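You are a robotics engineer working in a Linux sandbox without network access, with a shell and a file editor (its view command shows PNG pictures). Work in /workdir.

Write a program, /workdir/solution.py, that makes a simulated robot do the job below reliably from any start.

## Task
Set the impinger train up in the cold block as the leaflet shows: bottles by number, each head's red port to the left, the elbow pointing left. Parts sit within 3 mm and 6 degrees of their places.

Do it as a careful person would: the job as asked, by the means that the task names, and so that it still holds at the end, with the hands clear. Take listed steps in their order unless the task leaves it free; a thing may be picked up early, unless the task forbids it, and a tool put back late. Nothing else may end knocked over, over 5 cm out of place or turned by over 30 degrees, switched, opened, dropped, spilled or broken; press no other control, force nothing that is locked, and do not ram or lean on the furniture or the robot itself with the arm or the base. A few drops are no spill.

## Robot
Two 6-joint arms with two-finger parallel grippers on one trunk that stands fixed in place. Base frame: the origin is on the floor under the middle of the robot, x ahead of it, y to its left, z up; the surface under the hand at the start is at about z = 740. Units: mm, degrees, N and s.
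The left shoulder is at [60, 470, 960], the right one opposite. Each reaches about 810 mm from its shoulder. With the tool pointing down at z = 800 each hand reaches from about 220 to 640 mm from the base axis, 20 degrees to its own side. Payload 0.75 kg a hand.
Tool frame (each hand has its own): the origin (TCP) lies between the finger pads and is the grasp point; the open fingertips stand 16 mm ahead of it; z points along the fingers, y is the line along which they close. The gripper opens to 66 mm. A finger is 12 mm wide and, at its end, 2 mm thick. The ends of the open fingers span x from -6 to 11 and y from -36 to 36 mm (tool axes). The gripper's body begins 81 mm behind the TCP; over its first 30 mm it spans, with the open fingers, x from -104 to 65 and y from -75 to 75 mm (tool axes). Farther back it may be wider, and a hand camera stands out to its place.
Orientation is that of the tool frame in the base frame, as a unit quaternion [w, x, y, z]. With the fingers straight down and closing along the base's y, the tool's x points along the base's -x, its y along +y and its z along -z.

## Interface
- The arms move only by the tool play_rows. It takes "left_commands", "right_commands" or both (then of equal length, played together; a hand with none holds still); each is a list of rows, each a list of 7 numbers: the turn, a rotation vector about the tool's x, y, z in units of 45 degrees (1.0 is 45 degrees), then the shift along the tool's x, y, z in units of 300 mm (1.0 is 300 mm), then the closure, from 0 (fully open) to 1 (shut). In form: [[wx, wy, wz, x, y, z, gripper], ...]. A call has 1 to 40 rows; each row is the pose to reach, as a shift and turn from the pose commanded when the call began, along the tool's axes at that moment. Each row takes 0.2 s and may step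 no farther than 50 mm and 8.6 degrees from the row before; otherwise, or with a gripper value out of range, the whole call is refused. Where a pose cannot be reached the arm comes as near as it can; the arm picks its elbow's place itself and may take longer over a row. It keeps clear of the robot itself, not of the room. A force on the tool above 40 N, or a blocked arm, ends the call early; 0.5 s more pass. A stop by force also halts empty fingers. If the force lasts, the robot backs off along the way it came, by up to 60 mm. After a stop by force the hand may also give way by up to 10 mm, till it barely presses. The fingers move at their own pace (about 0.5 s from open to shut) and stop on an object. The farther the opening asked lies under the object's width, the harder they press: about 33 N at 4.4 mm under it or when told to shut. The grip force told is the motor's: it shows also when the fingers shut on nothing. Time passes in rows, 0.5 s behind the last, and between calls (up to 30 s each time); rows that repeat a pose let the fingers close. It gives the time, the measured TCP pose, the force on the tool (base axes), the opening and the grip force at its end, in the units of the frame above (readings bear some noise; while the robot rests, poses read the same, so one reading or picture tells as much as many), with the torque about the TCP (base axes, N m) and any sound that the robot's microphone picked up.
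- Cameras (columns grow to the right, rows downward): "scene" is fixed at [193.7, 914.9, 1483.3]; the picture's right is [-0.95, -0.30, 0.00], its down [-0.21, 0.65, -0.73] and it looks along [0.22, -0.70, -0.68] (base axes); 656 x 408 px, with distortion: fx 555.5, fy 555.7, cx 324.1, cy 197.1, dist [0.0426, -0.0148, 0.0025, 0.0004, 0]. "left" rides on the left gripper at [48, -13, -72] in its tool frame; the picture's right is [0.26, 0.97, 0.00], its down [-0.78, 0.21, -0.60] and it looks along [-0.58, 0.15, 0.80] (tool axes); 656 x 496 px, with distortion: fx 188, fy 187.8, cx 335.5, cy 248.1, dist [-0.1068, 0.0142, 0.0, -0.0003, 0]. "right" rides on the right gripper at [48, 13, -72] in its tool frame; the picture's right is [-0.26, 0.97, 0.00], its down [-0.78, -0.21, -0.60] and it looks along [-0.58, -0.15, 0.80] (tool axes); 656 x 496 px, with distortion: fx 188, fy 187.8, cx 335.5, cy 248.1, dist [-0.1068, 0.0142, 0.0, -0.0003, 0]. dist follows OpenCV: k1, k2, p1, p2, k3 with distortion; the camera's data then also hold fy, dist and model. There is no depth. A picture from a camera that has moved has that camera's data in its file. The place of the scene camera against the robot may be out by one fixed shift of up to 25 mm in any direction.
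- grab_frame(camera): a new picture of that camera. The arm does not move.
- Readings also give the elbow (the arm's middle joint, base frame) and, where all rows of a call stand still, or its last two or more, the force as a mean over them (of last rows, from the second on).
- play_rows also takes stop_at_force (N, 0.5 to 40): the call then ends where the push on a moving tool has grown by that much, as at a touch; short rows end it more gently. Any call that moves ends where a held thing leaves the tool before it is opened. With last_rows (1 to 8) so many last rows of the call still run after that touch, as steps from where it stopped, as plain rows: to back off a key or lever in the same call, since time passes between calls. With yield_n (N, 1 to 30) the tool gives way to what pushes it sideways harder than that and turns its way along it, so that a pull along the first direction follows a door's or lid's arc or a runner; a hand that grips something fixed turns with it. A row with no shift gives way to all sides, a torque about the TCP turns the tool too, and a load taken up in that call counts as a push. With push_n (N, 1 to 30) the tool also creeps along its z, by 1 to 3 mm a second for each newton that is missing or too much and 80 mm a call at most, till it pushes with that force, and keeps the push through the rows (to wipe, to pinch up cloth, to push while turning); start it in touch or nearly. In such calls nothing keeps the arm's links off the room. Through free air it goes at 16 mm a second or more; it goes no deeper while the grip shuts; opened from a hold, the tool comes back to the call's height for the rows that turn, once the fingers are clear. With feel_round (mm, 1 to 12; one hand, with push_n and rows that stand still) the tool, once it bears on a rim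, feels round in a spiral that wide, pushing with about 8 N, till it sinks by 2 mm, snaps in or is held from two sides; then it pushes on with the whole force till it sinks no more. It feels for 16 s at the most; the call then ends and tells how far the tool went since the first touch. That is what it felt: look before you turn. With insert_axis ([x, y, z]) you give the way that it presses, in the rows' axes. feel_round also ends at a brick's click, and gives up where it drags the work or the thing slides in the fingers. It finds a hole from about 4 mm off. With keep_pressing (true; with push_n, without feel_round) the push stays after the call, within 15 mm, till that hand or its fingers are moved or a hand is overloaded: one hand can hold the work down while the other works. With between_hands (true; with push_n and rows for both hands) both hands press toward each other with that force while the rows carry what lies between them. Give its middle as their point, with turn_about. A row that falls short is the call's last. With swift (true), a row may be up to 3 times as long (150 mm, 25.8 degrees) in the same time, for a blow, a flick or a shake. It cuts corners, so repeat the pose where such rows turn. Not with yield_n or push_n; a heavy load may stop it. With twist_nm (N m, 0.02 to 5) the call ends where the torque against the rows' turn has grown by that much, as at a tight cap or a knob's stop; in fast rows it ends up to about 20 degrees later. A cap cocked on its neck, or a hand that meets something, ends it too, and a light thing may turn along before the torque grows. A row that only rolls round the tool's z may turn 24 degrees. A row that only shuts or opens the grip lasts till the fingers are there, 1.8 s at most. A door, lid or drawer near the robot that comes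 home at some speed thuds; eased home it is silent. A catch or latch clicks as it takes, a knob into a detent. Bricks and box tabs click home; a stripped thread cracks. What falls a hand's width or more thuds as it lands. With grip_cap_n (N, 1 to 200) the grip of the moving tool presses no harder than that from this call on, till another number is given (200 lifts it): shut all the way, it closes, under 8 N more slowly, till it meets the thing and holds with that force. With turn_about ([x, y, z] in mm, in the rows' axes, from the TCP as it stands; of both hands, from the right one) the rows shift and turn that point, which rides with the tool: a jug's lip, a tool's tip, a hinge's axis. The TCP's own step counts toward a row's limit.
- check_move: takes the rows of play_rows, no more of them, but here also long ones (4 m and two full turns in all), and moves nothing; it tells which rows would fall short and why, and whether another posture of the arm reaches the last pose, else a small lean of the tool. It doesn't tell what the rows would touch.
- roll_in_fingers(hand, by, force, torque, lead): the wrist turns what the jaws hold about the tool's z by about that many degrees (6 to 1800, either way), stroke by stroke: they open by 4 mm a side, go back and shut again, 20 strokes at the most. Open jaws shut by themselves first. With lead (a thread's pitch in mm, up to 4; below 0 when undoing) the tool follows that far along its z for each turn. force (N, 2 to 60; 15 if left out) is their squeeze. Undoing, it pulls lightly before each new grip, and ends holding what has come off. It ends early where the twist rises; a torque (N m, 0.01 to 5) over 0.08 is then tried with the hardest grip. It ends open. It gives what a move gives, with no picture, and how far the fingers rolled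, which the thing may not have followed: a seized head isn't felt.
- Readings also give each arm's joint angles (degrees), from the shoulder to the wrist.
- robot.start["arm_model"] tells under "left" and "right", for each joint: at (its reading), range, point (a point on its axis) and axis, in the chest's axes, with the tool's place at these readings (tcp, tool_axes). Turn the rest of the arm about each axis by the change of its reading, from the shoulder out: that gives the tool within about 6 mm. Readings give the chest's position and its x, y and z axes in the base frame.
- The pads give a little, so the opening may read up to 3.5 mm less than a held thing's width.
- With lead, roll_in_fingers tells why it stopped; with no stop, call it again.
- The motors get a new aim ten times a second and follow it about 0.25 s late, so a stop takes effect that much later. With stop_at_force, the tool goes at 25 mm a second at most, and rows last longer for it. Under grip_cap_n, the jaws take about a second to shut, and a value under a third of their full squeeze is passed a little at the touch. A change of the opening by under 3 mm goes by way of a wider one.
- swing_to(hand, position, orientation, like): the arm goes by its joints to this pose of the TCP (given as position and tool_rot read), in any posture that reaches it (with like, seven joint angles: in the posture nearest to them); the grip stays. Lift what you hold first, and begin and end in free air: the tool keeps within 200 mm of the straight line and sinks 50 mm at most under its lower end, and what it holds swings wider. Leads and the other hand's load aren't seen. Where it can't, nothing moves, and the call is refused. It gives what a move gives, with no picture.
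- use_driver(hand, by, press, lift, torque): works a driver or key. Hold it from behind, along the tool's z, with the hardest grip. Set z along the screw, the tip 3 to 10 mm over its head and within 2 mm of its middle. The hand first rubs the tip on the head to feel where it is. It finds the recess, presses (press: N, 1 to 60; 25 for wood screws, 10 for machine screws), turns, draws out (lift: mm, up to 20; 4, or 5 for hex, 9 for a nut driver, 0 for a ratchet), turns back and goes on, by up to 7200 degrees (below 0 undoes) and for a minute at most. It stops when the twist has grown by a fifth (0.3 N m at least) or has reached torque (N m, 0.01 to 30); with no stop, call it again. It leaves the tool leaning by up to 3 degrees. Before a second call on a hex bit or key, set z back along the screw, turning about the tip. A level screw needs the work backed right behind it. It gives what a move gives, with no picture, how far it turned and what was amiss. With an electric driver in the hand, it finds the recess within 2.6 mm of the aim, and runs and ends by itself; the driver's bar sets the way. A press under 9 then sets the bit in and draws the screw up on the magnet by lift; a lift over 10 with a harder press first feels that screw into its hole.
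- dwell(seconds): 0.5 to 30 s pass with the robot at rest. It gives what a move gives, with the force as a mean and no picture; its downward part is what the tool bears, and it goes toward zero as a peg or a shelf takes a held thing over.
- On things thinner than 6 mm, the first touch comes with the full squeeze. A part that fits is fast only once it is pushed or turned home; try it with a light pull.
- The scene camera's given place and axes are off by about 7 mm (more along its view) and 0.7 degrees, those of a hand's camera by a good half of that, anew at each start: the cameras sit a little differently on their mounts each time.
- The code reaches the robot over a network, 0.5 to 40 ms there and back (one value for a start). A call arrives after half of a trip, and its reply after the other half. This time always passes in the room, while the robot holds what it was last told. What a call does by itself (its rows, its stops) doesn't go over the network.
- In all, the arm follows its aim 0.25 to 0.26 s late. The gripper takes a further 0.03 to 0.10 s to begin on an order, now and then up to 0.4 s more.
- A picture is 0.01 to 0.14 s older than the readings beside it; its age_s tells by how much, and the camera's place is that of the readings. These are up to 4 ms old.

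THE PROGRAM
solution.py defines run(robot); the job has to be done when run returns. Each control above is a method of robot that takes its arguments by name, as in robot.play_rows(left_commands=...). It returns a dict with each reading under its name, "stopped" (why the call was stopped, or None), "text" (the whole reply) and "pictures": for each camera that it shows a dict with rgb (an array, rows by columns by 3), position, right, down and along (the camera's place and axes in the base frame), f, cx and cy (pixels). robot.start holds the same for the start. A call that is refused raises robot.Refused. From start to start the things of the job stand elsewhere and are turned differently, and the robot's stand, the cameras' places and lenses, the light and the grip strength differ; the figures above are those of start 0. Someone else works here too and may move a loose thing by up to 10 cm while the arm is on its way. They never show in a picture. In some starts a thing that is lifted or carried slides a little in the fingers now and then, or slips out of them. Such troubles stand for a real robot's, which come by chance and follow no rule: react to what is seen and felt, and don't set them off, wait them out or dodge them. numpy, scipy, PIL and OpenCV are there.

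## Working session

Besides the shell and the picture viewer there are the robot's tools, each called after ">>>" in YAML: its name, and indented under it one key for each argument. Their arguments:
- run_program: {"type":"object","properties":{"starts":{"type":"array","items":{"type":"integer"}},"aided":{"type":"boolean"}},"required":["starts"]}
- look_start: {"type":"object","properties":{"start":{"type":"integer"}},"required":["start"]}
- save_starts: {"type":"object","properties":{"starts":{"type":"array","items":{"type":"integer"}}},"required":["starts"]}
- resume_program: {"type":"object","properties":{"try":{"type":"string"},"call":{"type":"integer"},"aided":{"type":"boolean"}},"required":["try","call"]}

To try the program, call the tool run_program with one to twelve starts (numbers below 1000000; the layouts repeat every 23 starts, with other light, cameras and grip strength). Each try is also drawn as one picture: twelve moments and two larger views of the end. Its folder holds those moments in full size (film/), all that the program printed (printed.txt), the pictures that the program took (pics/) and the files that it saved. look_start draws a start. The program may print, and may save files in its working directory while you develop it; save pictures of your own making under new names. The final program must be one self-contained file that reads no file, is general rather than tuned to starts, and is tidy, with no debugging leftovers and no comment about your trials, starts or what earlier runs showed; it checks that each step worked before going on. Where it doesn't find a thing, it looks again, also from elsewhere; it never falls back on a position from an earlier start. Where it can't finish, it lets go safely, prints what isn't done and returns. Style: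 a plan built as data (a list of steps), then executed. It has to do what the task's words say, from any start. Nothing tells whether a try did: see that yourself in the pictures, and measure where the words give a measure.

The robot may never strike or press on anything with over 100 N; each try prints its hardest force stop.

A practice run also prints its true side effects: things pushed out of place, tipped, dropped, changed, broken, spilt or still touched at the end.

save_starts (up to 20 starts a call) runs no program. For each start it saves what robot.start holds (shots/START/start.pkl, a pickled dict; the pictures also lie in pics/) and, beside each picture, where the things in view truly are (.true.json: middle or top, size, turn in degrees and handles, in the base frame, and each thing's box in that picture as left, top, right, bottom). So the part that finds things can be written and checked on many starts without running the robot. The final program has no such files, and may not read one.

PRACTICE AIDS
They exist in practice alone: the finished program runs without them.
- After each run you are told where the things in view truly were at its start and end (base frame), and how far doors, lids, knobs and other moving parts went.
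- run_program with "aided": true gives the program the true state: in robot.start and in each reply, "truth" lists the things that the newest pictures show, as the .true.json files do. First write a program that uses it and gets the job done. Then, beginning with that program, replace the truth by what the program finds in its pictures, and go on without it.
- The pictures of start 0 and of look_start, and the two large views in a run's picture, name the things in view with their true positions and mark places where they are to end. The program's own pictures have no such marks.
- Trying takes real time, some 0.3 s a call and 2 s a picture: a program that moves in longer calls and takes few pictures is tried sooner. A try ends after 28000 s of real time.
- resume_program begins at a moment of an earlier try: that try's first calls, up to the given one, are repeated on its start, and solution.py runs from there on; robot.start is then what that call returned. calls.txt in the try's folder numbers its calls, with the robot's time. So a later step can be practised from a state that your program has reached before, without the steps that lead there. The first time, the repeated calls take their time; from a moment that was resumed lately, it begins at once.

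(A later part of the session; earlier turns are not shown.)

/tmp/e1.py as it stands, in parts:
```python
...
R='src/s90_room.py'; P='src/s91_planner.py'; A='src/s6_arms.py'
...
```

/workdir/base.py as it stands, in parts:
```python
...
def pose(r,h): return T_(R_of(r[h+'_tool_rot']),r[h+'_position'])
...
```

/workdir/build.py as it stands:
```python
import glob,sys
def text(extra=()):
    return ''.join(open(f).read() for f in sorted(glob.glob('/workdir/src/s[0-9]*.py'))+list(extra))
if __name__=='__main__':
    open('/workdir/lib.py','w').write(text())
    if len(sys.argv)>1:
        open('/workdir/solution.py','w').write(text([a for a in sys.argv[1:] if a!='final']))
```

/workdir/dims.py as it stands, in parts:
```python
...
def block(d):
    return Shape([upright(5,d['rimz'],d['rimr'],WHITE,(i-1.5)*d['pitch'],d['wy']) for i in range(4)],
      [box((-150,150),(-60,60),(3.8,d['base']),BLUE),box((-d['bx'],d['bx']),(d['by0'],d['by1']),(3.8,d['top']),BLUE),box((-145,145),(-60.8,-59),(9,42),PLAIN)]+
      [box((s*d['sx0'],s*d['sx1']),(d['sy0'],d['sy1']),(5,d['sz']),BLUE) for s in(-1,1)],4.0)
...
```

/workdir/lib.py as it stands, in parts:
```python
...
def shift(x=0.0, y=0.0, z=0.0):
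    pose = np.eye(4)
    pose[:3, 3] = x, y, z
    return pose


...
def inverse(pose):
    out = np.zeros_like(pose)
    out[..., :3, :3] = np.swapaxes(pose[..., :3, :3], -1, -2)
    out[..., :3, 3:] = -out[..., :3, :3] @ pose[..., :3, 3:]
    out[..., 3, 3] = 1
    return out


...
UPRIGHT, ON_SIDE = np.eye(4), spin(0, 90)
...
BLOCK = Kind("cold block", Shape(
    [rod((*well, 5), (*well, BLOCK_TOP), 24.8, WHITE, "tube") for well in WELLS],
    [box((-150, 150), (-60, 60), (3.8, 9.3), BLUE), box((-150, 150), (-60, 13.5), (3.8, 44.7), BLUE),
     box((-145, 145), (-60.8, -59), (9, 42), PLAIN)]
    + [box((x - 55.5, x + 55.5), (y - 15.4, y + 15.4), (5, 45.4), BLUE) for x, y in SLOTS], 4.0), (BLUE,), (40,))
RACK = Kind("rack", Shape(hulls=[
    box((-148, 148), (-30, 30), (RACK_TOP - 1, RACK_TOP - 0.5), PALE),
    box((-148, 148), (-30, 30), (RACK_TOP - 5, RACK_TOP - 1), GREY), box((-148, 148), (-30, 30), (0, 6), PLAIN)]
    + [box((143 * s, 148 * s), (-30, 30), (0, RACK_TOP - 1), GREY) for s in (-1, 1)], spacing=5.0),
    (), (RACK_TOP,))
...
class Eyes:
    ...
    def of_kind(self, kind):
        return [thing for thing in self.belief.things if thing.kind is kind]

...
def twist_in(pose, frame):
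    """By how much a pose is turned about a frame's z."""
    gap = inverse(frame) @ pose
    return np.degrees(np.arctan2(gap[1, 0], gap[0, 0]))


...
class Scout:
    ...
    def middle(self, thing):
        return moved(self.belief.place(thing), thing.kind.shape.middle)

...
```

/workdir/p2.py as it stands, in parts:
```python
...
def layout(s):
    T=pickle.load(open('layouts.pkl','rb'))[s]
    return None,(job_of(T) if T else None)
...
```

```bash
cd /workdir && cat src/s5_belief.py src/s8_eyes.py src/dev_job.py src/dev_rec.py p2.py w14.py all2.sh
```

```text
# ---------------------------------------------------------------- what is known, and how well

CAMERA_MOUNT = {"left": pose_of([48.33, -12.79, -72.33, -31.2, -23.98, 72.39]),
                "right": pose_of([48.33, 12.79, -72.33, -25.72, -33.39, 100.82])}
JOINT_PLAY = np.array([0.06, 0.12, 0.12, 0.2, 0.2, 0.2])


def variances(mm, degrees):
    """Covariance of a twist from its standard deviations, each one number or three."""
    return np.diag(np.r_[np.broadcast_to(mm, 3), np.broadcast_to(degrees, 3)] ** 2.0)


class Thing:
    """A rigid thing; its pose is in the base frame or, while a hand holds it, in that tool's."""

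    def __init__(self, kind, pose):
        self.kind, self.pose, self.holder, self.slots = kind, pose, None, None
        self.doubts = 0            # pictures in a row that failed to show it


class Belief:
    """A Kalman filter over both arms' joint errors, their cameras' mounts and all things' poses."""
    OFFSET, PLAY, MOUNT, BASE, ARM_SIZE = np.arange(6), np.arange(6, 12), np.arange(12, 18), np.arange(18, 21), 21
    ARM_PRIOR = np.r_[np.full(6, 1.8), JOINT_PLAY, 3, 3, 5, np.full(3, 0.35), np.full(3, 1.2)] ** 2

    def __init__(self):
        self.errors = {hand: np.zeros(self.ARM_SIZE) for hand in HANDS}
        self.first = {hand: i * self.ARM_SIZE for i, hand in enumerate(HANDS)}
        self.reading = {hand: None for hand in HANDS}
        self.things = []
        self.cov = np.diag(np.tile(self.ARM_PRIOR, 2))

    # ---- arms

    def arm_moved(self, hand, reading):
        """Takes new joint readings; the joints' play is forgotten as they turn."""
        if self.reading[hand] is not None:
            keep = np.exp(-np.abs(reading - self.reading[hand]) / 30)
            slots = self.first[hand] + self.PLAY
            self.errors[hand][self.PLAY] *= keep
            self.cov[slots] *= keep[:, None]
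            self.cov[:, slots] *= keep
            self.cov[slots, slots] += JOINT_PLAY ** 2 * (1 - keep ** 2)
        self.reading[hand] = reading

    def _joint_error(self, hand):
        return self.errors[hand][self.OFFSET] + self.errors[hand][self.PLAY]

    def tool(self, hand, q=None):
        """The tool's true pose, now or at other readings."""
        joints = (self.reading[hand] if q is None else q) + self._joint_error(hand)
        return shift(*self.errors[hand][self.BASE]) @ tool_pose(hand, joints)

    def posture(self, hand, pose):
        """The readings at which the tool truly has a pose."""
        return posture(hand, shift(*-self.errors[hand][self.BASE]) @ pose) - self._joint_error(hand)

    def forearm(self, hand, q=None):
        return link_frames(hand, (self.reading[hand] if q is None else q) + self._joint_error(hand))[2]

    def jacobian(self, hand, point):
        return jacobian(hand, self.reading[hand] + self._joint_error(hand), point)

    def mount(self, hand):
        return CAMERA_MOUNT[hand] @ pose_of(self.errors[hand][self.MOUNT])

    def camera(self, hand):
        return self.tool(hand) @ self.mount(hand)

    def _tool_slope(self, hand):
        """The tool's twist about the base's origin per unit of every unknown."""
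        slope, first = np.zeros((6, len(self.cov))), self.first[hand]
        slope[:, first + self.OFFSET] = slope[:, first + self.PLAY] = self.jacobian(hand, np.zeros(3))
        slope[:3, first + self.BASE] = np.eye(3)
        return slope

    def _camera_slope(self, hand):
        slope = self._tool_slope(hand)
        slope[:, self.first[hand] + self.MOUNT] = adjoint(self.camera(hand))
        return slope

    # ---- things

    def place(self, thing):
        return self.tool(thing.holder) @ thing.pose if thing.holder else thing.pose

    def slope(self, thing, camera=None):
        """The thing's twist in its own axes, against the base or a camera, per unit of every unknown."""
        outer = self._tool_slope(thing.holder) if thing.holder else np.zeros((6, len(self.cov)))
        if camera:
            outer -= self._camera_slope(camera)
        slope = adjoint(inverse(self.place(thing))) @ outer
        if thing.slots is not None:
            slope[:, thing.slots] += np.eye(6)
        return slope

    def spread(self, thing, camera=None):
        slope = self.slope(thing, camera)
        return slope @ self.cov @ slope.T

    def add(self, thing, spread):
        thing.slots = len(self.cov) + np.arange(6)
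        self.cov = np.pad(self.cov, (0, 6))
        self.things.append(thing)
        self.loosen(thing, spread)

    def remove(self, thing):
        self.cov = np.delete(np.delete(self.cov, thing.slots, 0), thing.slots, 1)
        self.things.remove(thing)
        for other in self.things:
            other.slots = other.slots - 6 * (other.slots[0] > thing.slots[0])
        thing.slots = None

    def loosen(self, thing, spread):
        self.cov[np.ix_(thing.slots, thing.slots)] += spread

    def hand_to(self, thing, holder):
        """The thing goes into a hand, or out of it, at the place where it is."""
        place, slope = self.place(thing), self.slope(thing)
        if holder:
            slope -= adjoint(inverse(place)) @ self._tool_slope(holder)
        change = np.eye(len(self.cov))
        change[thing.slots] = slope
        self.cov = change @ self.cov @ change.T
        thing.holder, thing.pose = holder, inverse(self.tool(holder)) @ place if holder else place

    # ---- learning

    def learn(self, slope, information, evidence):
        """Takes in a measurement of slope @ unknowns, given in information form."""
        cross = self.cov @ slope.T
        damping = np.linalg.inv(np.eye(len(slope)) + information @ slope @ cross)
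        change = cross @ damping @ evidence
        self.cov -= cross @ damping @ information @ cross.T
        self.cov = (self.cov + self.cov.T) / 2
        for hand in HANDS:
            self.errors[hand] += change[self.first[hand]:][:self.ARM_SIZE]
        for thing in self.things:
            thing.pose = thing.pose @ pose_of(change[thing.slots])

    def assume(self, thing, pose, spread, base=None):
        """Takes in that the thing has about this pose, in the base frame or on another thing."""
        slope = self.slope(thing)
        if base:
            pose = self.place(base) @ pose
            slope -= adjoint(inverse(self.place(thing)) @ self.place(base)) @ self.slope(base)
        information = np.linalg.inv(spread)
        self.learn(slope, information, information @ twist_of(inverse(self.place(thing)) @ pose))

    def see(self, thing, hand, fit, floor):
        """Takes in a fit from that hand's camera, trusting it no better than floor."""
        evidence = fit.information @ twist_of(inverse(self.place(thing)) @ fit.pose) + fit.pull
        soften = np.linalg.inv(np.eye(6) + fit.information @ floor)
        self.learn(self.slope(thing, hand), soften @ fit.information, soften @ evidence)


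# ---------------------------------------------------------------- looking

SLIDING, NUDGING = variances(0.25, 0.5), variances(0.04, 0.02)     # how far things may go between two looks
DOUBTS = 2                     # after so many pictures that fail to show a thing it is checked


class Eyes:
    """Takes pictures with the hand cameras and keeps the belief in line with them."""

    def __init__(self, arms, belief):
        self.arms, self.belief = arms, belief
        self.suspects = []         # (merit, kind, place) of what might be there but wasn't made out
        self.area = WORKSPACE      # where parts are sought
        self.vacated = []          # (kind, place) of things that turned out not to be there
        self.grey = dict.fromkeys(HANDS, np.full(3, 120.0, np.float32))

    def bodies(self, without=None):
        return [(t.kind.shape, self.belief.place(t)) for t in self.belief.things if t is not without]

    def of_kind(self, kind):
        return [thing for thing in self.belief.things if thing.kind is kind]

    def shoot(self, hand):
        view = View(self.arms.picture(hand), self.belief.camera(hand))
        view.hand, view.opening, view.grey = hand, self.arms.width[hand], self.grey[hand]
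        view.readings = dict(self.belief.reading)
        view.balance()
        self.grey[hand] = view.grey
        self._aim(view)
        return view

    def _aim(self, view):
        """Gives a view the camera's and the hands' places as now believed."""
        other = OTHER[view.hand]
        view.pose = self.belief.camera(view.hand)
        view.robot_parts = [(finger_looks(view.opening), self.belief.tool(view.hand))] + self.arms.bodies(other)

    def _revisit(self, views, visit):
        """Goes through earlier views as if the arms stood where they were taken."""
        now = dict(self.belief.reading)
        for view in views:
            for hand in HANDS:
                self.belief.arm_moved(hand, view.readings[hand])
            self._aim(view)
            visit(view)
        for hand in HANDS:
            self.belief.arm_moved(hand, now[hand])

    def see_fingers(self, view):
        """Finds how the camera sits on its hand from where it sees the fingertips."""
        fingers = Thing(Kind("fingers", finger_looks(view.opening), (), ()), np.eye(4))
        fingers.holder, view.robot_parts = view.hand, []
        spread = self.belief.spread(fingers, view.hand)
        fit = fit_shape([view], fingers.kind.shape, self.belief.place(fingers), spread + variances(0.3, 0.1), [])
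        if fit and fit.support > 0.8:
            self.belief.see(fingers, view.hand, fit, variances(0.8, 1.0))
        self._aim(view)

    def fit(self, view, thing, spread):
        """The thing's outline fitted near where it is believed to be, or None if it is out of sight."""
        shape, pose = thing.kind.shape, self.belief.place(thing)
        reach = norm(moved(pose, shape.middle) - view.eye)
        if reach > 260 + 2 * shape.size or not view.project(moved(pose, marks(shape)[0]))[1].any():
            return None
        others = self.bodies(thing)
        if np.trace(spread[:3, :3]) ** 0.5 + np.trace(spread[3:, 3:]) ** 0.5 * RAD * shape.size < reach / 25:
            return fit_shape([view], shape, pose, spread, others)
        best = None
        for seed, scale in enumerate((1, 2, 4)):
            start = climb([view], shape, pose, scale * spread, 5 + seed, 120, seed)[1]
            fit = fit_shape([view], shape, start, spread / 4, others)
            if fit and over_table(shape, fit.pose[None])[0] < -18:
                fit.support = 0
            best = fit if best is None or (fit and fit.support > best.support) else best
            if best is None or best.support > 0.8:
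                break
        return best

    def track(self, view, thing, astray=None):
        """Fits a thing where it is believed to be or, failing that, up to astray (mm, degrees) from there.

        True if it is there, False if not, None if the view doesn't tell.
        """
        middle = thing.kind.shape.middle
        spread = 1.5 * self.belief.spread(thing, view.hand) + about(thing.pose, middle, 0.3, 0.2)
        fit = self.fit(view, thing, spread)
        if astray and fit and fit.support < 0.88:
            wide = about(thing.pose, middle, *astray)
            other = self.fit(view, thing, spread + wide)
            if other and other.support > max(0.7, fit.support + 0.1) and other.count > max(fit.count, 0 if thing.holder else 35):
                self.belief.loosen(thing, wide)
                fit = other
        self.last_fit = fit
        if fit is None or fit.expected < 25 or abs(fit.support - 0.53) < 0.12:
            return None
        if fit.support > 0.53:
            self._take_in(view, thing, fit)
        thing.doubts = 0 if fit.support > 0.53 else thing.doubts + 1
        return thing.doubts == 0

    def look(self, hand, watched=()):
        """Takes a picture and tracks all that it shows, the watched things with more care. Returns the verdicts."""
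        view, verdicts = self.shoot(hand), {}
        for thing in sorted(self.belief.things, key=lambda t: (t.holder != hand, -t.kind.shape.size)):
            self.belief.loosen(thing, SLIDING if thing.holder else NUDGING)
            verdicts[thing] = self.track(view, thing, (5, 10) if thing.holder or thing in watched else None)
        return verdicts

    def review(self, views, things):
        """Tracks things through earlier views, and forgets those that the views show to be gone."""
        verdicts = {thing: [] for thing in things}
        self._revisit(views, lambda view: [verdicts[thing].append(self.track(view, thing)) for thing in things])
        for thing, found in verdicts.items():
            if True in found:
                thing.doubts = 0
            elif found.count(False) >= DOUBTS:
                self.belief.remove(thing)

    def _take_in(self, view, thing, fit):
        shape = thing.kind.shape
        sight = np.r_[shape.middle - moved(inverse(fit.pose), view.eye), 0, 0, 0]
        floor = about(fit.pose, shape.middle, 0.1 + norm(sight) / 1200, (6 + norm(sight) / 20) / shape.size)
        self.belief.see(thing, view.hand, fit, floor + np.outer(sight, sight) * 0.006 ** 2)
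        self._aim(view)

    def find(self, views, kind):
        """Adds the things of a kind that the belief lacks and that the views show beyond the known ones."""
        known, found, things = self.bodies(), [], []
        for colour in kind.keys:
            for seed in seeds(views, kind, colour, self.area):
                clear = clearest(views, seed, 4, colour)
                taken = any(kind.shape.distance(moved(inverse(f.pose), seed[None])) < 8 for _, f in found if f.support > 0.7)
                result = identify(clear, kind, colour, seed, known) if clear and not taken else None
                vacated = any(other is kind and norm(place - seed) < 45 for other, place in self.vacated)
                if result and result[1].support > (0.66 if vacated else 0.55) and result[1].expected > 40:
                    found.append(result)
                elif result:
                    self.suspects.append((result[0], kind, seed))
            if sum(fit.support > 0.7 for _, fit in found) >= self.lacking(kind):
                break
        for _, fit in sorted(found, key=lambda f: -f[0]):
            points = moved(fit.pose, marks(kind.shape)[0])
            gaps = [(shape, shape.distance(moved(inverse(pose), points))) for shape, pose in self.bodies()]
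            inside = any((gap < (1 if shape is kind.shape else -2)).mean() > 0.15 for shape, gap in gaps)
            floating = min([over_table(kind.shape, fit.pose[None])[0], *(gap.min() for _, gap in gaps)]) > 14
            if self.lacking(kind) and not inside and not floating:
                things.append(Thing(kind, fit.pose))
                self.belief.add(things[-1], about(fit.pose, kind.shape.middle, 3, min(6, 200 / kind.shape.size)))
        return things

    def lacking(self, kind):
        return kind.count - len(self.of_kind(kind))

    def find_block(self, views):
        """Finds the block roughly in all views, then calibrates the arms on it view by view."""
        belief = self.belief
        self._revisit([v for hand in HANDS for v in [v for v in views if v.hand == hand][:3]], self.see_fingers)
        self._revisit(views, lambda view: None)
        rough = [found for seed in seeds(views, BLOCK, BLUE)
                 for found in rough_poses(clearest(views, seed, 8) or views, BLOCK, BLUE, seed, 1, (0.1, 0.1, 10))]
        loose, fits = variances((25, 25, 0.2), (0.03, 0.03, 6)), []
        for _, pose, _ in sorted(rough, key=lambda c: -c[0])[:4]:
            block = Thing(BLOCK, self._flat(pose))
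            for view in clearest(views, pose[:3, 3], 3):
                self._revisit([view], lambda v: fits.append((self.fit(v, block, loose + belief.spread(block, v.hand)), v)))
        fits = [(fit, view) for fit, view in fits if fit and fit.support > 0.85 and fit.count > 100]
        if not fits:
            return None
        fit, first = max(fits, key=lambda f: f[0].count * f[0].support ** 4)
        block = Thing(BLOCK, self._flat(fit.pose))
        belief.add(block, loose)
        self._revisit([first], lambda view: self._take_in(view, block, fit))
        ranked = sorted((view for view in views if view is not first), key=lambda view: -shown(view, BLOCK.shape, block.pose))
        self._revisit(ranked, lambda view: self.track(view, block))
        block.doubts = 0
        return block

    @staticmethod
    def _flat(pose):
        return shift(*pose[:2, 3], TABLE) @ spin(2, np.degrees(np.arctan2(pose[1, 0], pose[0, 0])))

    def find_all(self, views, wanted=(RACK, BOARD, *PARTS)):
        """Looks for all that the belief lacks; the larger things calibrate the arms for the smaller."""
        self.suspects = []
        for group in ([RACK, BOARD, ICE_PACK] + BOTTLES, [DRYER, ELBOW, BRIDGE], [HEAD]):
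            kinds, things, rest = [kind for kind in group if kind in wanted and self.lacking(kind)], [], []
            if kinds:
                self._revisit(views, lambda view: rest.append(view.without(self.bodies())))
            for kind in kinds:
                things += self.find(rest, kind) if kind.holds else self.find_plate(views, kind)
            if things:
                self._revisit(views, lambda view: [self.track(view, thing) for thing in things])

    def find_plate(self, views, kind):
        pose = plate_pose(views, kind)
        if pose is None:
            return []
        thing = Thing(kind, pose)
        self.belief.add(thing, variances((4, 4, 0.6), (0.1, 0.1, 1.5)))
        return [thing]


class Spy:
    """wraps methods to keep a diary"""
    def __init__(self, robot, job):
        self.robot, self.job, self.looks, self.f = robot, job, [], open('diary.txt', 'w', buffering=1)
        self.states = []
        B, A, E, P = job.belief, job.arms, job.eyes, job.planner
        for obj, names in ((job, 'do survey search pick_up hand_over set_in sink_in sweep straighten lose recover put_down inspect confirm accept hemmed_in take'), (A, 'trim press shut line swing sink feel relax'), (P, 'route path'), (E, 'look track shoot find_all')):
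            for n in names.split():
                if hasattr(obj, n): setattr(obj, n, self.wrap(n, getattr(obj, n)))
    def say(self, *a): print('%6.1f #%d' % (self.robot.last['t'], len(self.robot.log) - 1), *a, file=self.f)
    def wrap(self, name, fn):
        pre, post = getattr(self, 'pre_' + name, None), getattr(self, 'post_' + name, None)
        def call(*a, **k):
            if pre: pre(*a, **k)
            try: r = fn(*a, **k)
            except Trouble as e:
                if name in ('route', 'path', 'line', 'press', 'trim', 'shut', 'do', 'put_down', 'recover'): self.say('TROUBLE in', name, e)
                raise
            except Exception:
                if name in ('do', 'recover', 'inspect', 'survey', 'search'): import traceback; print(traceback.format_exc()[-700:])
                raise
            if post: post(r, *a, **k)
            return r
        return call
    def pre_do(self, step): self.home = None; self.say('=====', step.title, 'cpu %.0f' % time.process_time())
    def pre_search(self, kinds, *a): self.say('search', [k.name for k in kinds if self.job.eyes.lacking(k)])
    def post_find_all(self, r, *a): self.say('lacking', [k.name for k in PARTS + [RACK, BOARD] if self.job.eyes.lacking(k)])
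    def pre_lose(self, t): self.say('LOSE', t.kind.name)
    def pre_swing(self, h, q): self.say('swing', h)
    def pre_confirm(self, t, *a): self.say('confirm', t.kind.name)
    def pre_put_down(self):
        if self.job.held: self.say('put_down')
    def pre_sweep(self, leg): self.say('SWEEP', leg.hand, leg.thing.pose[:3, 3].round(), 'to', (leg.thing.pose @ leg.reach @ leg.sweep[-1] @ inverse(leg.reach))[:3, 2:].round(1).T.tolist())
    def post_hemmed_in(self, r, t):
        if r: self.say('hemmed in', t.kind.name, t.pose[:3, 3].round())
    def pre_route(self, things, seat, held=None):
        if self.job.planner.gone: return
        J, B = self.job, self.job.belief; ix = lambda t: B.things.index(t) if t in B.things else None
        self.states.append(dict(i=len(self.robot.log) - 1, things=[(t.kind.name, t.pose, t.holder) for t in B.things], errors=copy.deepcopy(B.errors), reading=dict(B.reading), width=dict(J.arms.width), steps=[ix(s.thing) for s in J.plan], args=([ix(t) for t in things], seat), held=held and (held.hand, held.grasp.pose, held.grasp.hold.point)))
    def post_route(self, r, *a):
        cost, legs = r
        if self.job.planner.gone: return
        if not legs: return self.say('route NONE')
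        d = lambda l: '%s h%d o%.0f' % (l.hand, ([tuple(h.point) == tuple(l.grasp.hold.point) for h in l.thing.kind.holds] + [True]).index(True), l.grasp.opening)
        P = self.job.belief.place(legs[0].thing); l = legs[0]
        self.say('route %.1f' % cost, ' > '.join(map(d, legs)), *(() if l.thing.holder else (P[:3, 3].round(), 'tilt %.0f pitch %.0f skew %.0f' % (angle_between(P[:3, 2], Z), angle_between((P @ l.reach)[:3, 2], -Z), angle_between(l.reach[:3, 1], l.grasp.pose[:3, 1])), l.way_out is not None and l.way_out[-1].round())))
    def pre_trim(self, hand, pose, focus, *a): self.n0, self.m0 = len(self.robot.log), self.job.arms.miss(hand, pose, focus)
    def post_trim(self, r, hand, pose, focus, *a):
        m = self.job.arms.miss(hand, pose, focus); self.say('  trim', len(self.robot.log) - self.n0, self.m0[:3].round(1), '->', m[:3].round(1), '%.1f deg' % norm(m[3:]), 'across %.1f' % r)
    def post_shut(self, r, hand, w): self.say('  shut', w, self.job.arms.width[hand])
    def pre_straighten(self, t, turn): self.say('STRAIGHTEN', t.kind.name, '%.1f' % turn)
    def pre_inspect(self): self.say('===== inspect')
    def post_inspect(self, r):
        self.home = None; J = self.job; self.say('INSPECTED', ' '.join('%.1f/%.1f' % (norm(g[:3, 3]), np.degrees(np.arctan2(g[1, 0], g[0, 0]))) for g in [inverse(seat_of(s, J.block)) @ s.thing.pose for s in J.plan if s.thing]))
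    def pre_sink_in(self, hand, thing, home, *a): self.home = hand, home, thing.pose[:3, 3]; self.say('  push_home pitch %.0f q' % angle_between(home[:3, 2], -Z), self.job.belief.reading[hand].round())
    def contact(self, what):
        if getattr(self, 'home', None): self.say('   ', what, self.job.arms.miss(*self.home).round(1), 'F', self.robot.last[self.home[0] + '_contact_force'], [l for l in self.robot.last['text'].split('\n') if 'sound' in l or 'click' in l] or '')
    def post_line(self, *a, **k): self.contact('line')
    def post_press(self, r, hand, force, *a): self.contact('press %g' % force)
    def post_sink(self, *a): self.contact('sink')
    def post_swing(self, *a): self.contact('swing')
    def post_feel(self, *a):
        self.contact('feel'); self.say('      ', [l for l in self.robot.last['text'].split('\n') if not l.startswith(('left', 'right', 'chest', 't:'))])
    def post_shoot(self, view, hand):
        self.view, self.fits = view, []
    def pre_track(self, view, thing, *a): self.before = inverse(view.pose) @ self.job.belief.place(thing)
    def post_track(self, r, view, thing, *a):
        f = self.job.eyes.last_fit
        if f is not None and view is self.view:
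            a, b = self.before, inverse(view.pose) @ self.job.belief.place(thing); m = thing.kind.shape.middle
            self.fits.append((thing, r, f.support, f.expected, norm(moved(a, m) - moved(b, m)), difference(thing.kind, a, b)[1]))
    def post_look(self, r, hand, watched=()):
        B = self.job.belief
        self.say('  look', ' '.join('%s%s:%s%.2f/%d(%.1f,%.1f)' % ('*' * bool(t.holder), t.kind.name[:3] + t.kind.name[-1], {True: '', False: 'NO', None: '?'}[v], s, n, d, a) for t, v, s, n, d, a in self.fits if t.holder or t in watched or t.kind is BLOCK or v is False))
        self.looks.append((len(self.robot.log) - 1, hand, self.view.pose, self.view.grey, [(t.kind.name, B.place(t)) for t in B.things], B.tool(hand)))
    def post_set_in(self, r, step):
        self.home = None
        if step.thing:
            g = twist_of(inverse(seat_of(step, self.job.block)) @ step.thing.pose)
            self.say('  SEAT', g[:3].round(1), '%.1f deg' % difference(step.kind, step.thing.pose, seat_of(step, self.job.block))[1])
    def save(self): pickle.dump(self.looks, open('looks.pkl', 'wb')); pickle.dump(self.states, open('states.pkl', 'wb'))


def run(robot):
    robot = Recorder(robot)
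    job = Job(robot, build_plan()); spy = Spy(robot, job)
    job.ATTEMPTS = 8
    try:
        try: job.run()
        except Trouble as e: print('END', e)
        job.leave(); print([s.title for s in job.undone()] or 'DONE')
    except DevEnd as e: print('END', e)
    finally: robot.save(); spy.save(); print('t', robot.last['t'], 'cpu %.0f' % time.process_time())


# ======================= development only
import pickle, time, os
np.set_printoptions(suppress=True, precision=2, linewidth=170)


class DevEnd(BaseException): pass


class Recorder:
    def __init__(self, robot):
        self._r, self.start, self.Refused, self.log, self.last, self.truth = robot, robot.start, robot.Refused, [], dict(robot.start), {}
        if len(robot.start.get('pictures') or ()) < 3:
            self.start = dict(robot.dwell(seconds=1)); self.start['pictures'] = {h: robot.grab_frame(camera=h)['pictures'][h] for h in HANDS}
            self.last = dict(self.start)
        self.keep('start', {}, self.start)

    def keep(self, name, k, r):
        s = {a: b for a, b in r.items() if a != 'pictures'}
        s['pictures'] = {c: {a: b for a, b in p.items() if a != 'rgb'} for c, p in (r.get('pictures') or {}).items()}
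        self.last.update(s); self.log.append((name, k, s))

    def __getattr__(self, name):
        def call(**k):
            if self.last['t'] > 2600: raise DevEnd('dev time limit')
            try: r = getattr(self._r, name)(**k)
            except self.Refused as e:
                self.log.append((name, k, {'refused': str(e)})); raise
            self.keep(name, k, r); return r
        return call

    def save(self): pickle.dump(self.log, open('log.pkl', 'wb'))
"""offline plans for all layouts, from the beliefs of earlier runs"""
from p1 import *
import glob,re
def layout(s):
    T=pickle.load(open('layouts.pkl','rb'))[s]
    return None,(job_of(T) if T else None)
def corridor(J,l):
    P=J.planner; p=l.thing; T=p.pose@l.reach; room=P.room([p])
    Ts=np.vstack([T@shifts(np.outer((0,-15,-30,-45,-65),Z)),shifts(along(np.vstack([0*Z,l.way_out]),15))@T]); q=J.belief.posture(l.hand,Ts); f,r=room.arm_gaps(l.hand,q,Ts,l.grasp.opening)
    return 'j%.0f f%.0f r%.0f in%.0f out%.0f'%(joint_room(q)[0],f[0],r[0],np.minimum(f,r)[1:5].min(),np.minimum(f,r)[5:].min())
def offline2(J,out):
    B,P=J.belief,J.planner
    def pick(leg): J.held=leg; out.append('(%s %s %s %s'%(leg.thing.kind.name,leg.thing.pose[:2,3].round(),desc(leg,leg.thing.pose),corridor(J,leg))); B.hand_to(leg.thing,leg.hand); leg.thing.pose=inverse(leg.grasp.pose)
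    def down():
        T,o=P.resting_place(J.held); t=J.held.thing; t.holder=None; t.pose=T@t.pose; J.held=None; out.append(')')
    J.pick_up,J.put_down=pick,down
    J.clear_the_way()
    for st in J.plan:
        free=J.loose([st.kind]); seat=seat_of(st,J.block)
        if not free: st.thing=Thing(st.kind,seat); B.add(st.thing,variances(1,1)); out.append('no '+st.kind.name); continue
        J.make_room(free,seat); cost,legs=P.route(free,seat)
        if legs:
            l=legs[0]; st.thing=l.thing; c=corridor(J,l)
            if cost>12 or re.search(r'[frnt]-[3-9]|[frnt]-\d\d',c): out.append('%s%s:%.1f[%s %s]'%(st.kind.name[:4],l.thing.pose[:2,3].round(),cost,'>'.join(desc(x,l.thing.pose) for x in legs),c))
        else: st.thing=free[0]; out.append('%s:FAIL %s'%(st.kind.name,st.thing.pose[:3,3].round()))
        st.thing.pose=seat
if __name__=='__main__':
  for s in map(int,sys.argv[1:]):
    f,J=layout(s)
    if not J: print(s,'no state'); continue
    out=[]; t0=time.time(); offline2(J,out); print(s,'%.0fs'%(time.time()-t0),' '.join(out),flush=True)
from p2 import *
def hard(s):
    f,J=layout(s); P=J.planner; R=J.eyes.of_kind(RACK)[0]; heads=[h for h in J.loose([HEAD]) if h.pose[2,2]<.5 and h.pose[0,3]>570]
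    for p in heads:
        home=R.pose.copy(); ax=home[:3,0]*np.sign(home[0,0]); out=[]
        with P.supposing([t for t in J.loose() if t is not p]):
            for d in (0,40,80,120):
                R.pose=shift(*(-d*ax))@home; c,l=P.route([p],None); out.append('%d:%.1f%s'%(d,c,l[0].hand[0] if l else ''))
        R.pose=home; print(s,p.pose[:3,3].round(),p.pose[:2,2].round(1),'rack',home[:2,3].round(),' '.join(out),flush=True)
if __name__=='__main__':
    for s in map(int,sys.argv[1:]): hard(s)
export OMP_NUM_THREADS=1
(python p2.py $(seq 0 2 22) > /tmp/a.txt 2>&1 & python p2.py $(seq 1 2 21) > /tmp/b.txt 2>&1; wait); cat /tmp/a.txt /tmp/b.txt | sort -n | cut -c1-420
```

```bash
cd /workdir && ls shots | tr '\n' ' '; ls shots/5 shots/5/pics 2>/dev/null; cat p1.py; cat src/s1_geom.py | sed -n 1,169p
```

```text
0 1 10 11 12 13 14 15 16 17 18 19 2 20 21 22 3 4 5 6 7 8 9 shots/5:
pics
start.pkl

shots/5/pics:
000_left.json
000_left.png
000_left.true.json
000_right.json
000_right.png
000_right.true.json
000_scene.json
000_scene.png
000_scene.true.json
from lk import *
def desc(l,P):
    T=P@l.grasp.pose; return '%s h%d w%.0f%s'%(l.hand[0].upper(),[h is l.grasp.hold for h in (BOTTLES[0] if l.thing.kind in BOTTLES else l.thing.kind).holds].index(True),l.grasp.opening,' p%.0f%s'%(angle_between(T[:3,2],-Z),'' if l.reach is None or np.allclose(l.reach,l.grasp.pose) else ' sk%d'%angle_between(l.reach[:3,1],l.grasp.pose[:3,1])) if l.offer is None else '')
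def offline(J,out):
    B,P=J.belief,J.planner
    def pick(leg): J.held=leg; out.append('(%s %s'%(leg.thing.kind.name,leg.thing.pose[:2,3].round())); B.hand_to(leg.thing,leg.hand); leg.thing.pose=inverse(leg.grasp.pose)
    def down():
        T,o=P.resting_place(J.held); t=J.held.thing; t.holder=None; t.pose=T@t.pose; J.held=None; out.append('->%s h%.0f)'%(J.middle(t)[:2].round(),over_table(t.kind.shape,t.pose[None])[0]))
    J.pick_up,J.put_down=pick,down
    J.clear_the_way()
    for st in J.plan:
        free=J.loose([st.kind]); seat=seat_of(st,J.block); t=time.time()
        if not free: st.thing=Thing(st.kind,seat); B.add(st.thing,variances(1,1)); continue
        J.make_room(free,seat); cost,legs=P.route(free,seat)
        if legs:
            l=legs[0]; st.thing=l.thing
            if cost>6: out.append('%s:%.1f[%s%s]'%(st.kind.name[:4],cost,'>'.join(desc(x,l.thing.pose) for x in legs),' out%d'%len(l.way_out) if len(l.way_out)==3 else ''))
        else: st.thing=free[0]; out.append('%s:FAIL %s'%(st.kind.name,st.thing.pose[:3,3].round()))
        st.thing.pose=seat
if __name__=='__main__':
  for s in map(int,sys.argv[1:]):
    J=scene(s); out=[]; t0=time.time(); offline(J,out); print(s,'%.0fs'%(time.time()-t0),' '.join(out),flush=True)
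"""Sets the impinger train up in the cold block.

The hand cameras find every part and calibrate both arms against the parts' outlines. Each step
of the plan picks one part, passes it between the hands where reach or its resting pose needs
that, sets it in its place and checks it in a picture. Units: mm, degrees, N.
"""
import contextlib
import copy
import functools
import itertools
from dataclasses import dataclass

import cv2
import numpy as np
from scipy.spatial import ConvexHull, KDTree
from scipy.spatial.transform import Rotation

cv2.setNumThreads(1)
norm = np.linalg.norm
RAD = np.pi / 180
TABLE = 740.0


class Trouble(Exception):
    """Something did not go as planned; the step may be tried anew."""


# ---------------------------------------------------------------- rigid motions

def shift(x=0.0, y=0.0, z=0.0):
    pose = np.eye(4)
    pose[:3, 3] = x, y, z
    return pose


def spin(axis, angle):
    """Turn about the x, y or z axis (0, 1, 2); takes one angle or an array of them."""
    angle = np.asarray(angle, float) * RAD
    pose = np.zeros(angle.shape + (4, 4))
    i, j = (axis + 1) % 3, (axis + 2) % 3
    pose[..., axis, axis] = pose[..., 3, 3] = 1
    pose[..., i, i] = pose[..., j, j] = np.cos(angle)
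    pose[..., j, i] = np.sin(angle)
    pose[..., i, j] = -np.sin(angle)
    return pose


def pose_of(twist):
    """Pose from a shift and a rotation vector."""
    pose = shift(*twist[:3])
    pose[:3, :3] = cv2.Rodrigues(np.asarray(twist[3:6], float) * RAD)[0]
    return pose


def poses_of(twists):
    poses = np.tile(np.eye(4), (len(twists), 1, 1))
    poses[:, :3, :3], poses[:, :3, 3] = Rotation.from_rotvec(twists[:, 3:], degrees=True).as_matrix(), twists[:, :3]
    return poses


def shifts(vectors):
    return poses_of(np.c_[vectors, 0 * vectors])


def twist_of(pose):
    return np.r_[pose[:3, 3], Rotation.from_matrix(pose[:3, :3]).as_rotvec(degrees=True)]


def inverse(pose):
    out = np.zeros_like(pose)
    out[..., :3, :3] = np.swapaxes(pose[..., :3, :3], -1, -2)
    out[..., :3, 3:] = -out[..., :3, :3] @ pose[..., :3, 3:]
    out[..., 3, 3] = 1
    return out


def moved(pose, points):
    """Points under a pose, or under each of a stack of poses."""
    if pose.ndim == 2:
        return points @ pose[:3, :3].T + pose[:3, 3]
    return points @ np.swapaxes(pose[..., :3, :3], -1, -2) + pose[..., None, :3, 3]


def adjoint(pose):
    """Carries a small twist from a pose's own axes into those of its parent."""
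    turn, (x, y, z) = pose[:3, :3], pose[:3, 3]
    out = np.zeros((6, 6))
    out[:3, :3] = out[3:, 3:] = turn
    out[:3, 3:] = np.array([[0, -z, y], [z, 0, -x], [-y, x, 0]]) @ turn * RAD
    return out


def unit(v):
    return v / (norm(v, axis=-1, keepdims=True) + 1e-12)


def angle_between(a, b):
    return np.degrees(np.arccos(np.clip((unit(a) * unit(b)).sum(-1), -1, 1)))


def frame_along(axis):
    """A rotation whose z is the given axis."""
    z = unit(np.asarray(axis, float))
    x = unit(np.cross((0, 1, 0) if abs(z[1]) < 0.9 else (0, 0, 1), z))
    return np.c_[x, np.cross(z, x), z]


# ---------------------------------------------------------------- the arms' kinematics

HANDS = ("left", "right")
OTHER = {"left": "right", "right": "left"}
SIDE = {"left": 1, "right": -1}
SHOULDER = {hand: np.array([60.0, 470.0 * SIDE[hand], 960.0]) for hand in HANDS}
JOINT_AXES = (2, 1, 1, 2, 1, 2)
LINKS = (shift(), shift(), shift(59.55, 0, 300), shift(z=200), shift(z=100), shift(z=70))
WRIST_TO_TCP = 199.75
JOINT_LOW = np.array([-100.0, -104, 2, -175, 0, -175])
JOINT_HIGH = np.array([100.0, 70, 178, 175, 126, 175])
POINTING_DOWN = spin(1, 180)


def joint_signs(hand):
    return np.array([-SIDE[hand] if axis == 2 else 1 for axis in JOINT_AXES])


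def link_frames(hand, q):
    """The six joints' frames and the tool's, for one posture or a stack of them."""
    angles = np.asarray(q) * joint_signs(hand)
    frames, pose = [], shift(*SHOULDER[hand])
    for j, axis in enumerate(JOINT_AXES):
        pose = pose @ LINKS[j] @ spin(axis, angles[..., j])
        frames.append(pose)
    return frames + [pose @ shift(z=WRIST_TO_TCP - 70)]


def tool_pose(hand, q):
    return link_frames(hand, q)[-1]


def jacobian(hand, q, point):
    """Shift of a point riding with the tool, and the tool's turn, per degree of each joint."""
    frames = link_frames(hand, q)
    axes = np.array([f[:3, a] for f, a in zip(frames, JOINT_AXES)]) * joint_signs(hand)[:, None]
    levers = point - np.array([f[:3, 3] for f in frames[:6]])
    return np.c_[np.cross(axes, levers) * RAD, axes].T


def posture(hand, pose):
    """Joint angles (elbow up) for one tool pose or a stack of them; NaN where out of reach."""
    wrist = pose[..., :3, 3] - WRIST_TO_TCP * pose[..., :3, 2] - SHOULDER[hand]
    upper, crank = np.hypot(59.55, 300), np.arctan2(59.55, 300)
    heading = np.degrees(np.arctan2(wrist[..., 1], wrist[..., 0]))
    with np.errstate(invalid="ignore"):
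        bend = np.arccos(((wrist ** 2).sum(-1) - upper ** 2 - 300 ** 2) / (600 * upper))
    lean = np.arctan2(np.hypot(wrist[..., 0], wrist[..., 1]), wrist[..., 2])
    shoulder = np.degrees(lean - np.arctan2(300 * np.sin(bend), upper + 300 * np.cos(bend)) - crank)
    elbow = np.degrees(bend + crank)
    m = spin(1, -shoulder - elbow) @ spin(2, -heading) @ pose
    wrist_angles = np.degrees([np.arctan2(m[..., 1, 2], m[..., 0, 2]),
                               np.arccos(np.clip(m[..., 2, 2], -1, 1)),
                               np.arctan2(m[..., 2, 1], -m[..., 2, 0])])
    return np.stack([heading, shoulder, elbow, *wrist_angles], -1) * joint_signs(hand)


def joint_room(q):
    """Degrees left to the nearest joint limit, a stretched elbow or a straight wrist."""
    spare = np.array([0, 0, 19, 0, 8, 0])
    room = np.minimum(q - JOINT_LOW - spare, JOINT_HIGH - q).min(-1)
    return np.where(np.isnan(room), -99.0, room)
```

View /workdir/shots/5/pics/000_scene.png

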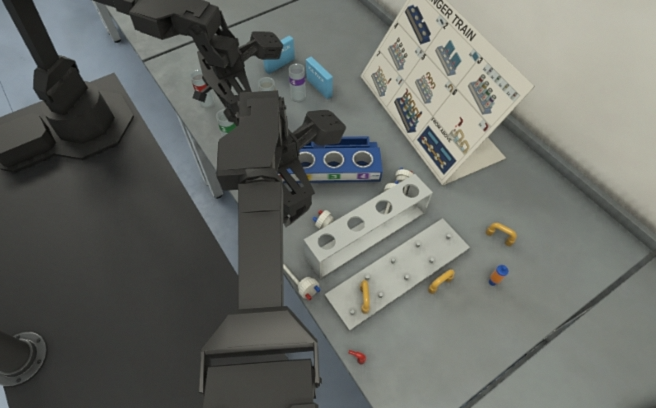

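```bash
cd /workdir && export OMP_NUM_THREADS=1 && python build.py && cat > w17.py <<'E'
from p2 import *
for s in range(23):
    f,J=layout(s); R=J.eyes.of_kind(RACK)[0]; print(s,'rack',R.pose[:2,3].round(),'yaw %.0f'%((twist_in(R.pose,UPRIGHT)+90)%180-90),'block',J.block.pose[:2,3].round(),'%.0f'%twist_in(J.block.pose,UPRIGHT),[ (t.kind.name[:4],(inverse(R.pose)@t.pose)[:2,3].round().tolist()) for t in J.belief.things if t is not R and abs((inverse(R.pose)@shift(*J.middle(t)))[1,3])<80 and t.kind is not BLOCK])
E
python w17.py
```

```text
0 rack [460. -28.] yaw 3 block [512. 228.] -98 [('head', [-125.0, 65.0]), ('head', [-39.0, 0.0]), ('head', [35.0, 0.0])]
1 rack [473. -60.] yaw 0 block [505. 165.] -90 [('head', [-109.0, 69.0]), ('head', [-37.0, 0.0]), ('head', [37.0, -0.0]), ('head', [169.0, 73.0])]
2 rack [ 445. -104.] yaw 3 block [455. 115.] -90 [('head', [-37.0, -0.0]), ('head', [37.0, 1.0]), ('elbo', [-108.0, -51.0])]
3 rack [468. -59.] yaw -1 block [533. 145.] 92 [('head', [32.0, 2.0]), ('head', [-42.0, 1.0]), ('head', [-204.0, 18.0])]
4 rack [ 474. -162.] yaw 0 block [505.  65.] -90 [('head', [-191.0, -8.0]), ('head', [37.0, 2.0]), ('head', [144.0, 74.0]), ('brid', [111.0, -55.0]), ('dryi', [251.0, 6.0])]
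5 rack [ 471. -110.] yaw -1 block [495. 120.] -33 [('head', [-180.0, -37.0]), ('head', [-63.0, 72.0]), ('head', [112.0, 47.0]), ('head', [159.0, 65.0])]
6 rack [ 469. -105.] yaw -5 block [514.  92.] 37 [('head', [159.0, -47.0]), ('head', [36.0, 0.0]), ('head', [-39.0, 0.0]), ('head', [-113.0, 1.0]), ('brid', [-267.0, 39.0])]
7 rack [428. -73.] yaw -2 block [478. 155.] -85 [('head', [67.0, -86.0]), ('head', [39.0, -2.0]), ('head', [-35.0, -3.0]), ('head', [-109.0, -2.0])]
8 rack [ 476. -230.] yaw 0 block [505.  12.] -82 [('head', [-117.0, 88.0]), ('head', [-37.0, 1.0]), ('head', [37.0, 0.0]), ('head', [112.0, -0.0]), ('elbo', [-187.0, -32.0])]
9 rack [ 509. -271.] yaw -1 block [566. -54.] -82 [('head', [36.0, -1.0]), ('head', [-40.0, -0.0]), ('head', [-112.0, 1.0]), ('elbo', [162.0, 54.0]), ('dryi', [-182.0, -72.0])]
10 rack [ 474. -118.] yaw 1 block [433.  92.] -97 [('head', [-111.0, 1.0]), ('head', [-37.0, 0.0]), ('head', [37.0, 1.0]), ('head', [178.0, 54.0])]
11 rack [ 462. -255.] yaw -0 block [502. -39.] -86 [('head', [-161.0, 70.0]), ('head', [-37.0, 0.0]), ('head', [37.0, 0.0]), ('head', [113.0, -1.0]), ('brid', [212.0, -39.0]), ('dryi', [109.0, -67.0])]
12 rack [ 509. -138.] yaw -3 block [479.  95.] 5 [('head', [183.0, 11.0]), ('head', [38.0, -1.0]), ('head', [-115.0, -57.0])]
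13 rack [474. -85.] yaw 2 block [539. 131.] 102 [('head', [-35.0, 1.0]), ('head', [40.0, 2.0]), ('head', [113.0, 1.0])]
14 rack [ 473. -260.] yaw 0 block [505. -35.] -90 [('head', [-110.0, -1.0]), ('head', [37.0, 0.0]), ('head', [152.0, 62.0]), ('brid', [272.0, -49.0]), ('dryi', [7.0, -89.0])]
15 rack [ 473. -160.] yaw 0 block [514.  58.] -97 [('head', [-83.0, 88.0]), ('head', [-36.0, -1.0]), ('head', [39.0, -0.0]), ('head', [111.0, -1.0]), ('brid', [-177.0, 75.0])]
16 rack [ 438. -123.] yaw 1 block [465. 104.] -90 [('head', [-37.0, -1.0]), ('head', [37.0, -1.0]), ('head', [111.0, -1.0]), ('brid', [225.0, -2.0])]
17 rack [ 473. -260.] yaw -0 block [ 458. -114.] 172 [('head', [-110.0, -2.0]), ('head', [-37.0, -1.0]), ('head', [37.0, -0.0]), ('head', [229.0, -30.0]), ('brid', [215.0, -77.0]), ('elbo', [-177.0, -73.0])]
18 rack [ 470. -211.] yaw 7 block [486.  14.] -90 [('head', [-119.0, 69.0]), ('head', [-38.0, -0.0]), ('head', [37.0, -0.0]), ('brid', [258.0, -24.0])]
19 rack [ 473. -260.] yaw 0 block [505. -35.] -90 [('head', [-135.0, 81.0]), ('head', [36.0, 0.0]), ('head', [127.0, 51.0]), ('elbo', [-146.0, -75.0]), ('dryi', [286.0, -66.0])]
20 rack [ 473. -210.] yaw -1 block [506.  15.] -91 [('head', [176.0, -56.0]), ('head', [-37.0, -0.0]), ('head', [-111.0, -1.0]), ('brid', [-54.0, 79.0])]
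21 rack [ 403. -176.] yaw 1 block [442. 105.] 179 [('head', [37.0, 2.0]), ('brid', [264.0, -27.0])]
22 rack [ 480. -264.] yaw 2 block [489. -35.] -89 [('head', [-41.0, 1.0]), ('head', [34.0, 1.0]), ('head', [176.0, 27.0]), ('elbo', [-177.0, -58.0])]
```

```bash
cd /workdir && cp -r src src_ctx9 && grep -n "def about" -A8 src/s*.py && grep -n "def difference" -A10 src/s*.py && grep -n "def plate_pose" -A45 src/s7_search.py && grep -n "WORKSPACE" src/*.py | head
```

```text
src/s7_search.py:57:def about(pose, point, mm, degrees):
src/s7_search.py-58-    """Covariance in a pose's axes of errors that are given in base axes about one of its points."""
src/s7_search.py-59-    carry = adjoint(inverse(pose) @ shift(*moved(pose, point)))
src/s7_search.py-60-    return carry @ variances(mm, degrees) @ carry.T
src/s7_search.py-61-
src/s7_search.py-62-
src/s7_search.py-63-def tally(views, colour, heights, area):
src/s7_search.py-64-    """On a grid over the table: the points, how many views show the colour there, and their share."""
src/s7_search.py-65-    xs, ys = (np.arange(*span, 5.0) for span in area)
src/s7_search.py:203:def difference(kind, pose, other, point=0 * Z):
src/s7_search.py-204-    """Distance at a point and angle between two poses of a thing, leaving out turns that keep it the same."""
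src/s7_search.py-205-    gap = inverse(other) @ pose
src/s7_search.py-206-    distance = norm(moved(gap, point) - point)
src/s7_search.py-207-    if len(kind.turns) > 2:
src/s7_search.py-208-        return distance, angle_between(gap[:3, 2], Z)
src/s7_search.py-209-    return distance, min(norm(twist_of(gap @ spin(2, turn))[3:]) for turn in kind.turns)
95:def plate_pose(views, kind, cell=3.0):
96-    """Where a pale rectangular top lies: the views are laid over each other at its height and its rim is sought."""
97-    xs, ys = (np.arange(low - 60, high + 60, cell) for low, high in WORKSPACE)
98-    grid = np.stack(np.meshgrid(xs, ys, [TABLE + kind.heights[0]], indexing="ij"), -1)[:, :, 0]
99-    slopes, total = 0, 0.3
100-    for view in views:
101-        uv, inside = view.project(grid)
102-        level = view.colours(uv).min(-1)
103-        slope = np.array(np.gradient(cv2.GaussianBlur(np.log(level + 0.1), (0, 0), 0.7)))
104-        weight = cv2.erode((inside & (level > 0.5)).astype(np.uint8), np.ones((3, 3), np.uint8))
105-        weight = weight / (1 + (norm(grid - view.eye, axis=-1) / 350) ** 4)
106-        slopes, total = slopes + weight * slope / (norm(slope, axis=0) + 0.03), total + weight
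107-    slopes = [cv2.GaussianBlur(np.float32(slope / total), (0, 0), 0.8) for slope in slopes]
108-    half, best = kind.shape.high[:2], (0.2, None)
109-    steps = cell * np.arange(-(norm(half) // cell) - 2, norm(half) // cell + 3)
110-    around = np.stack(np.meshgrid(steps, steps, indexing="ij"), -1)
111-    for yaw in range(0, 180, 2):
112-        plate = np.clip(0.5 - (np.abs(around @ spin(2, yaw)[:2, :2]) - half).max(-1) / cell, 0, 1)
113-        score = sum(cv2.filter2D(slope, -1, np.float32(rim), borderType=cv2.BORDER_CONSTANT)
114-                    for slope, rim in zip(slopes, np.gradient(plate))) * cell / (4 * half.sum())
115-        i, j = np.unravel_index(score.argmax(), score.shape)
116-        if score[i, j] > best[0]:
117-            best = score[i, j], shift(xs[i], ys[j], TABLE) @ spin(2, yaw)
118-    return best[1]
119-
120-
121-def clearest(views, point, count, colour=None):
122-    """The views that show a point nearest and unhidden, above all those that have the colour there."""
123-    around = np.array(list(itertools.product((-5, 0, 5), repeat=3)))
124-
125-    def distance(view):
126-        uv, inside = view.project(point + np.vstack([around, 3 * around]))
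127-        column, row = (uv[inside] + 0.5).astype(int).T
128-        clear = (~view.dark[row, column]).sum() / len(uv) * (1 if colour in view.labels[row, column] else 0.7)
129-        return norm(point - view.eye) / (clear ** 2 + 0.01)
130-    ranked = sorted((distance(view), i) for i, view in enumerate(views))
131-    return [views[i] for far, i in ranked[:count] if far < 1800]
132-
133-
134-def shown(view, shape, pose):
135-    """How much a view shows of a shape: its visible share over its distance squared."""
136-    uv, inside = view.project(moved(pose, marks(shape)[0]))
137-    column, row = (uv[inside] + 0.5).astype(int).T
138-    return (~view.dark[row, column]).sum() / len(uv) * (300 / norm(moved(pose, shape.middle) - view.eye)) ** 2
139-
140-
src/s7_search.py:16:WORKSPACE, WHOLE_TABLE = ((255, 820), (-570, 650)), ((240, 860), (-740, 800))
src/s7_search.py:78:def seeds(views, kind, colour, area=WORKSPACE):
src/s7_search.py:97:    xs, ys = (np.arange(low - 60, high + 60, cell) for low, high in WORKSPACE)
src/s8_eyes.py:15:        self.area = WORKSPACE      # where parts are sought
src/s93_job.py:94:            self.eyes.area = WHOLE_TABLE if self.lost_at or count > 5 else WORKSPACE
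```

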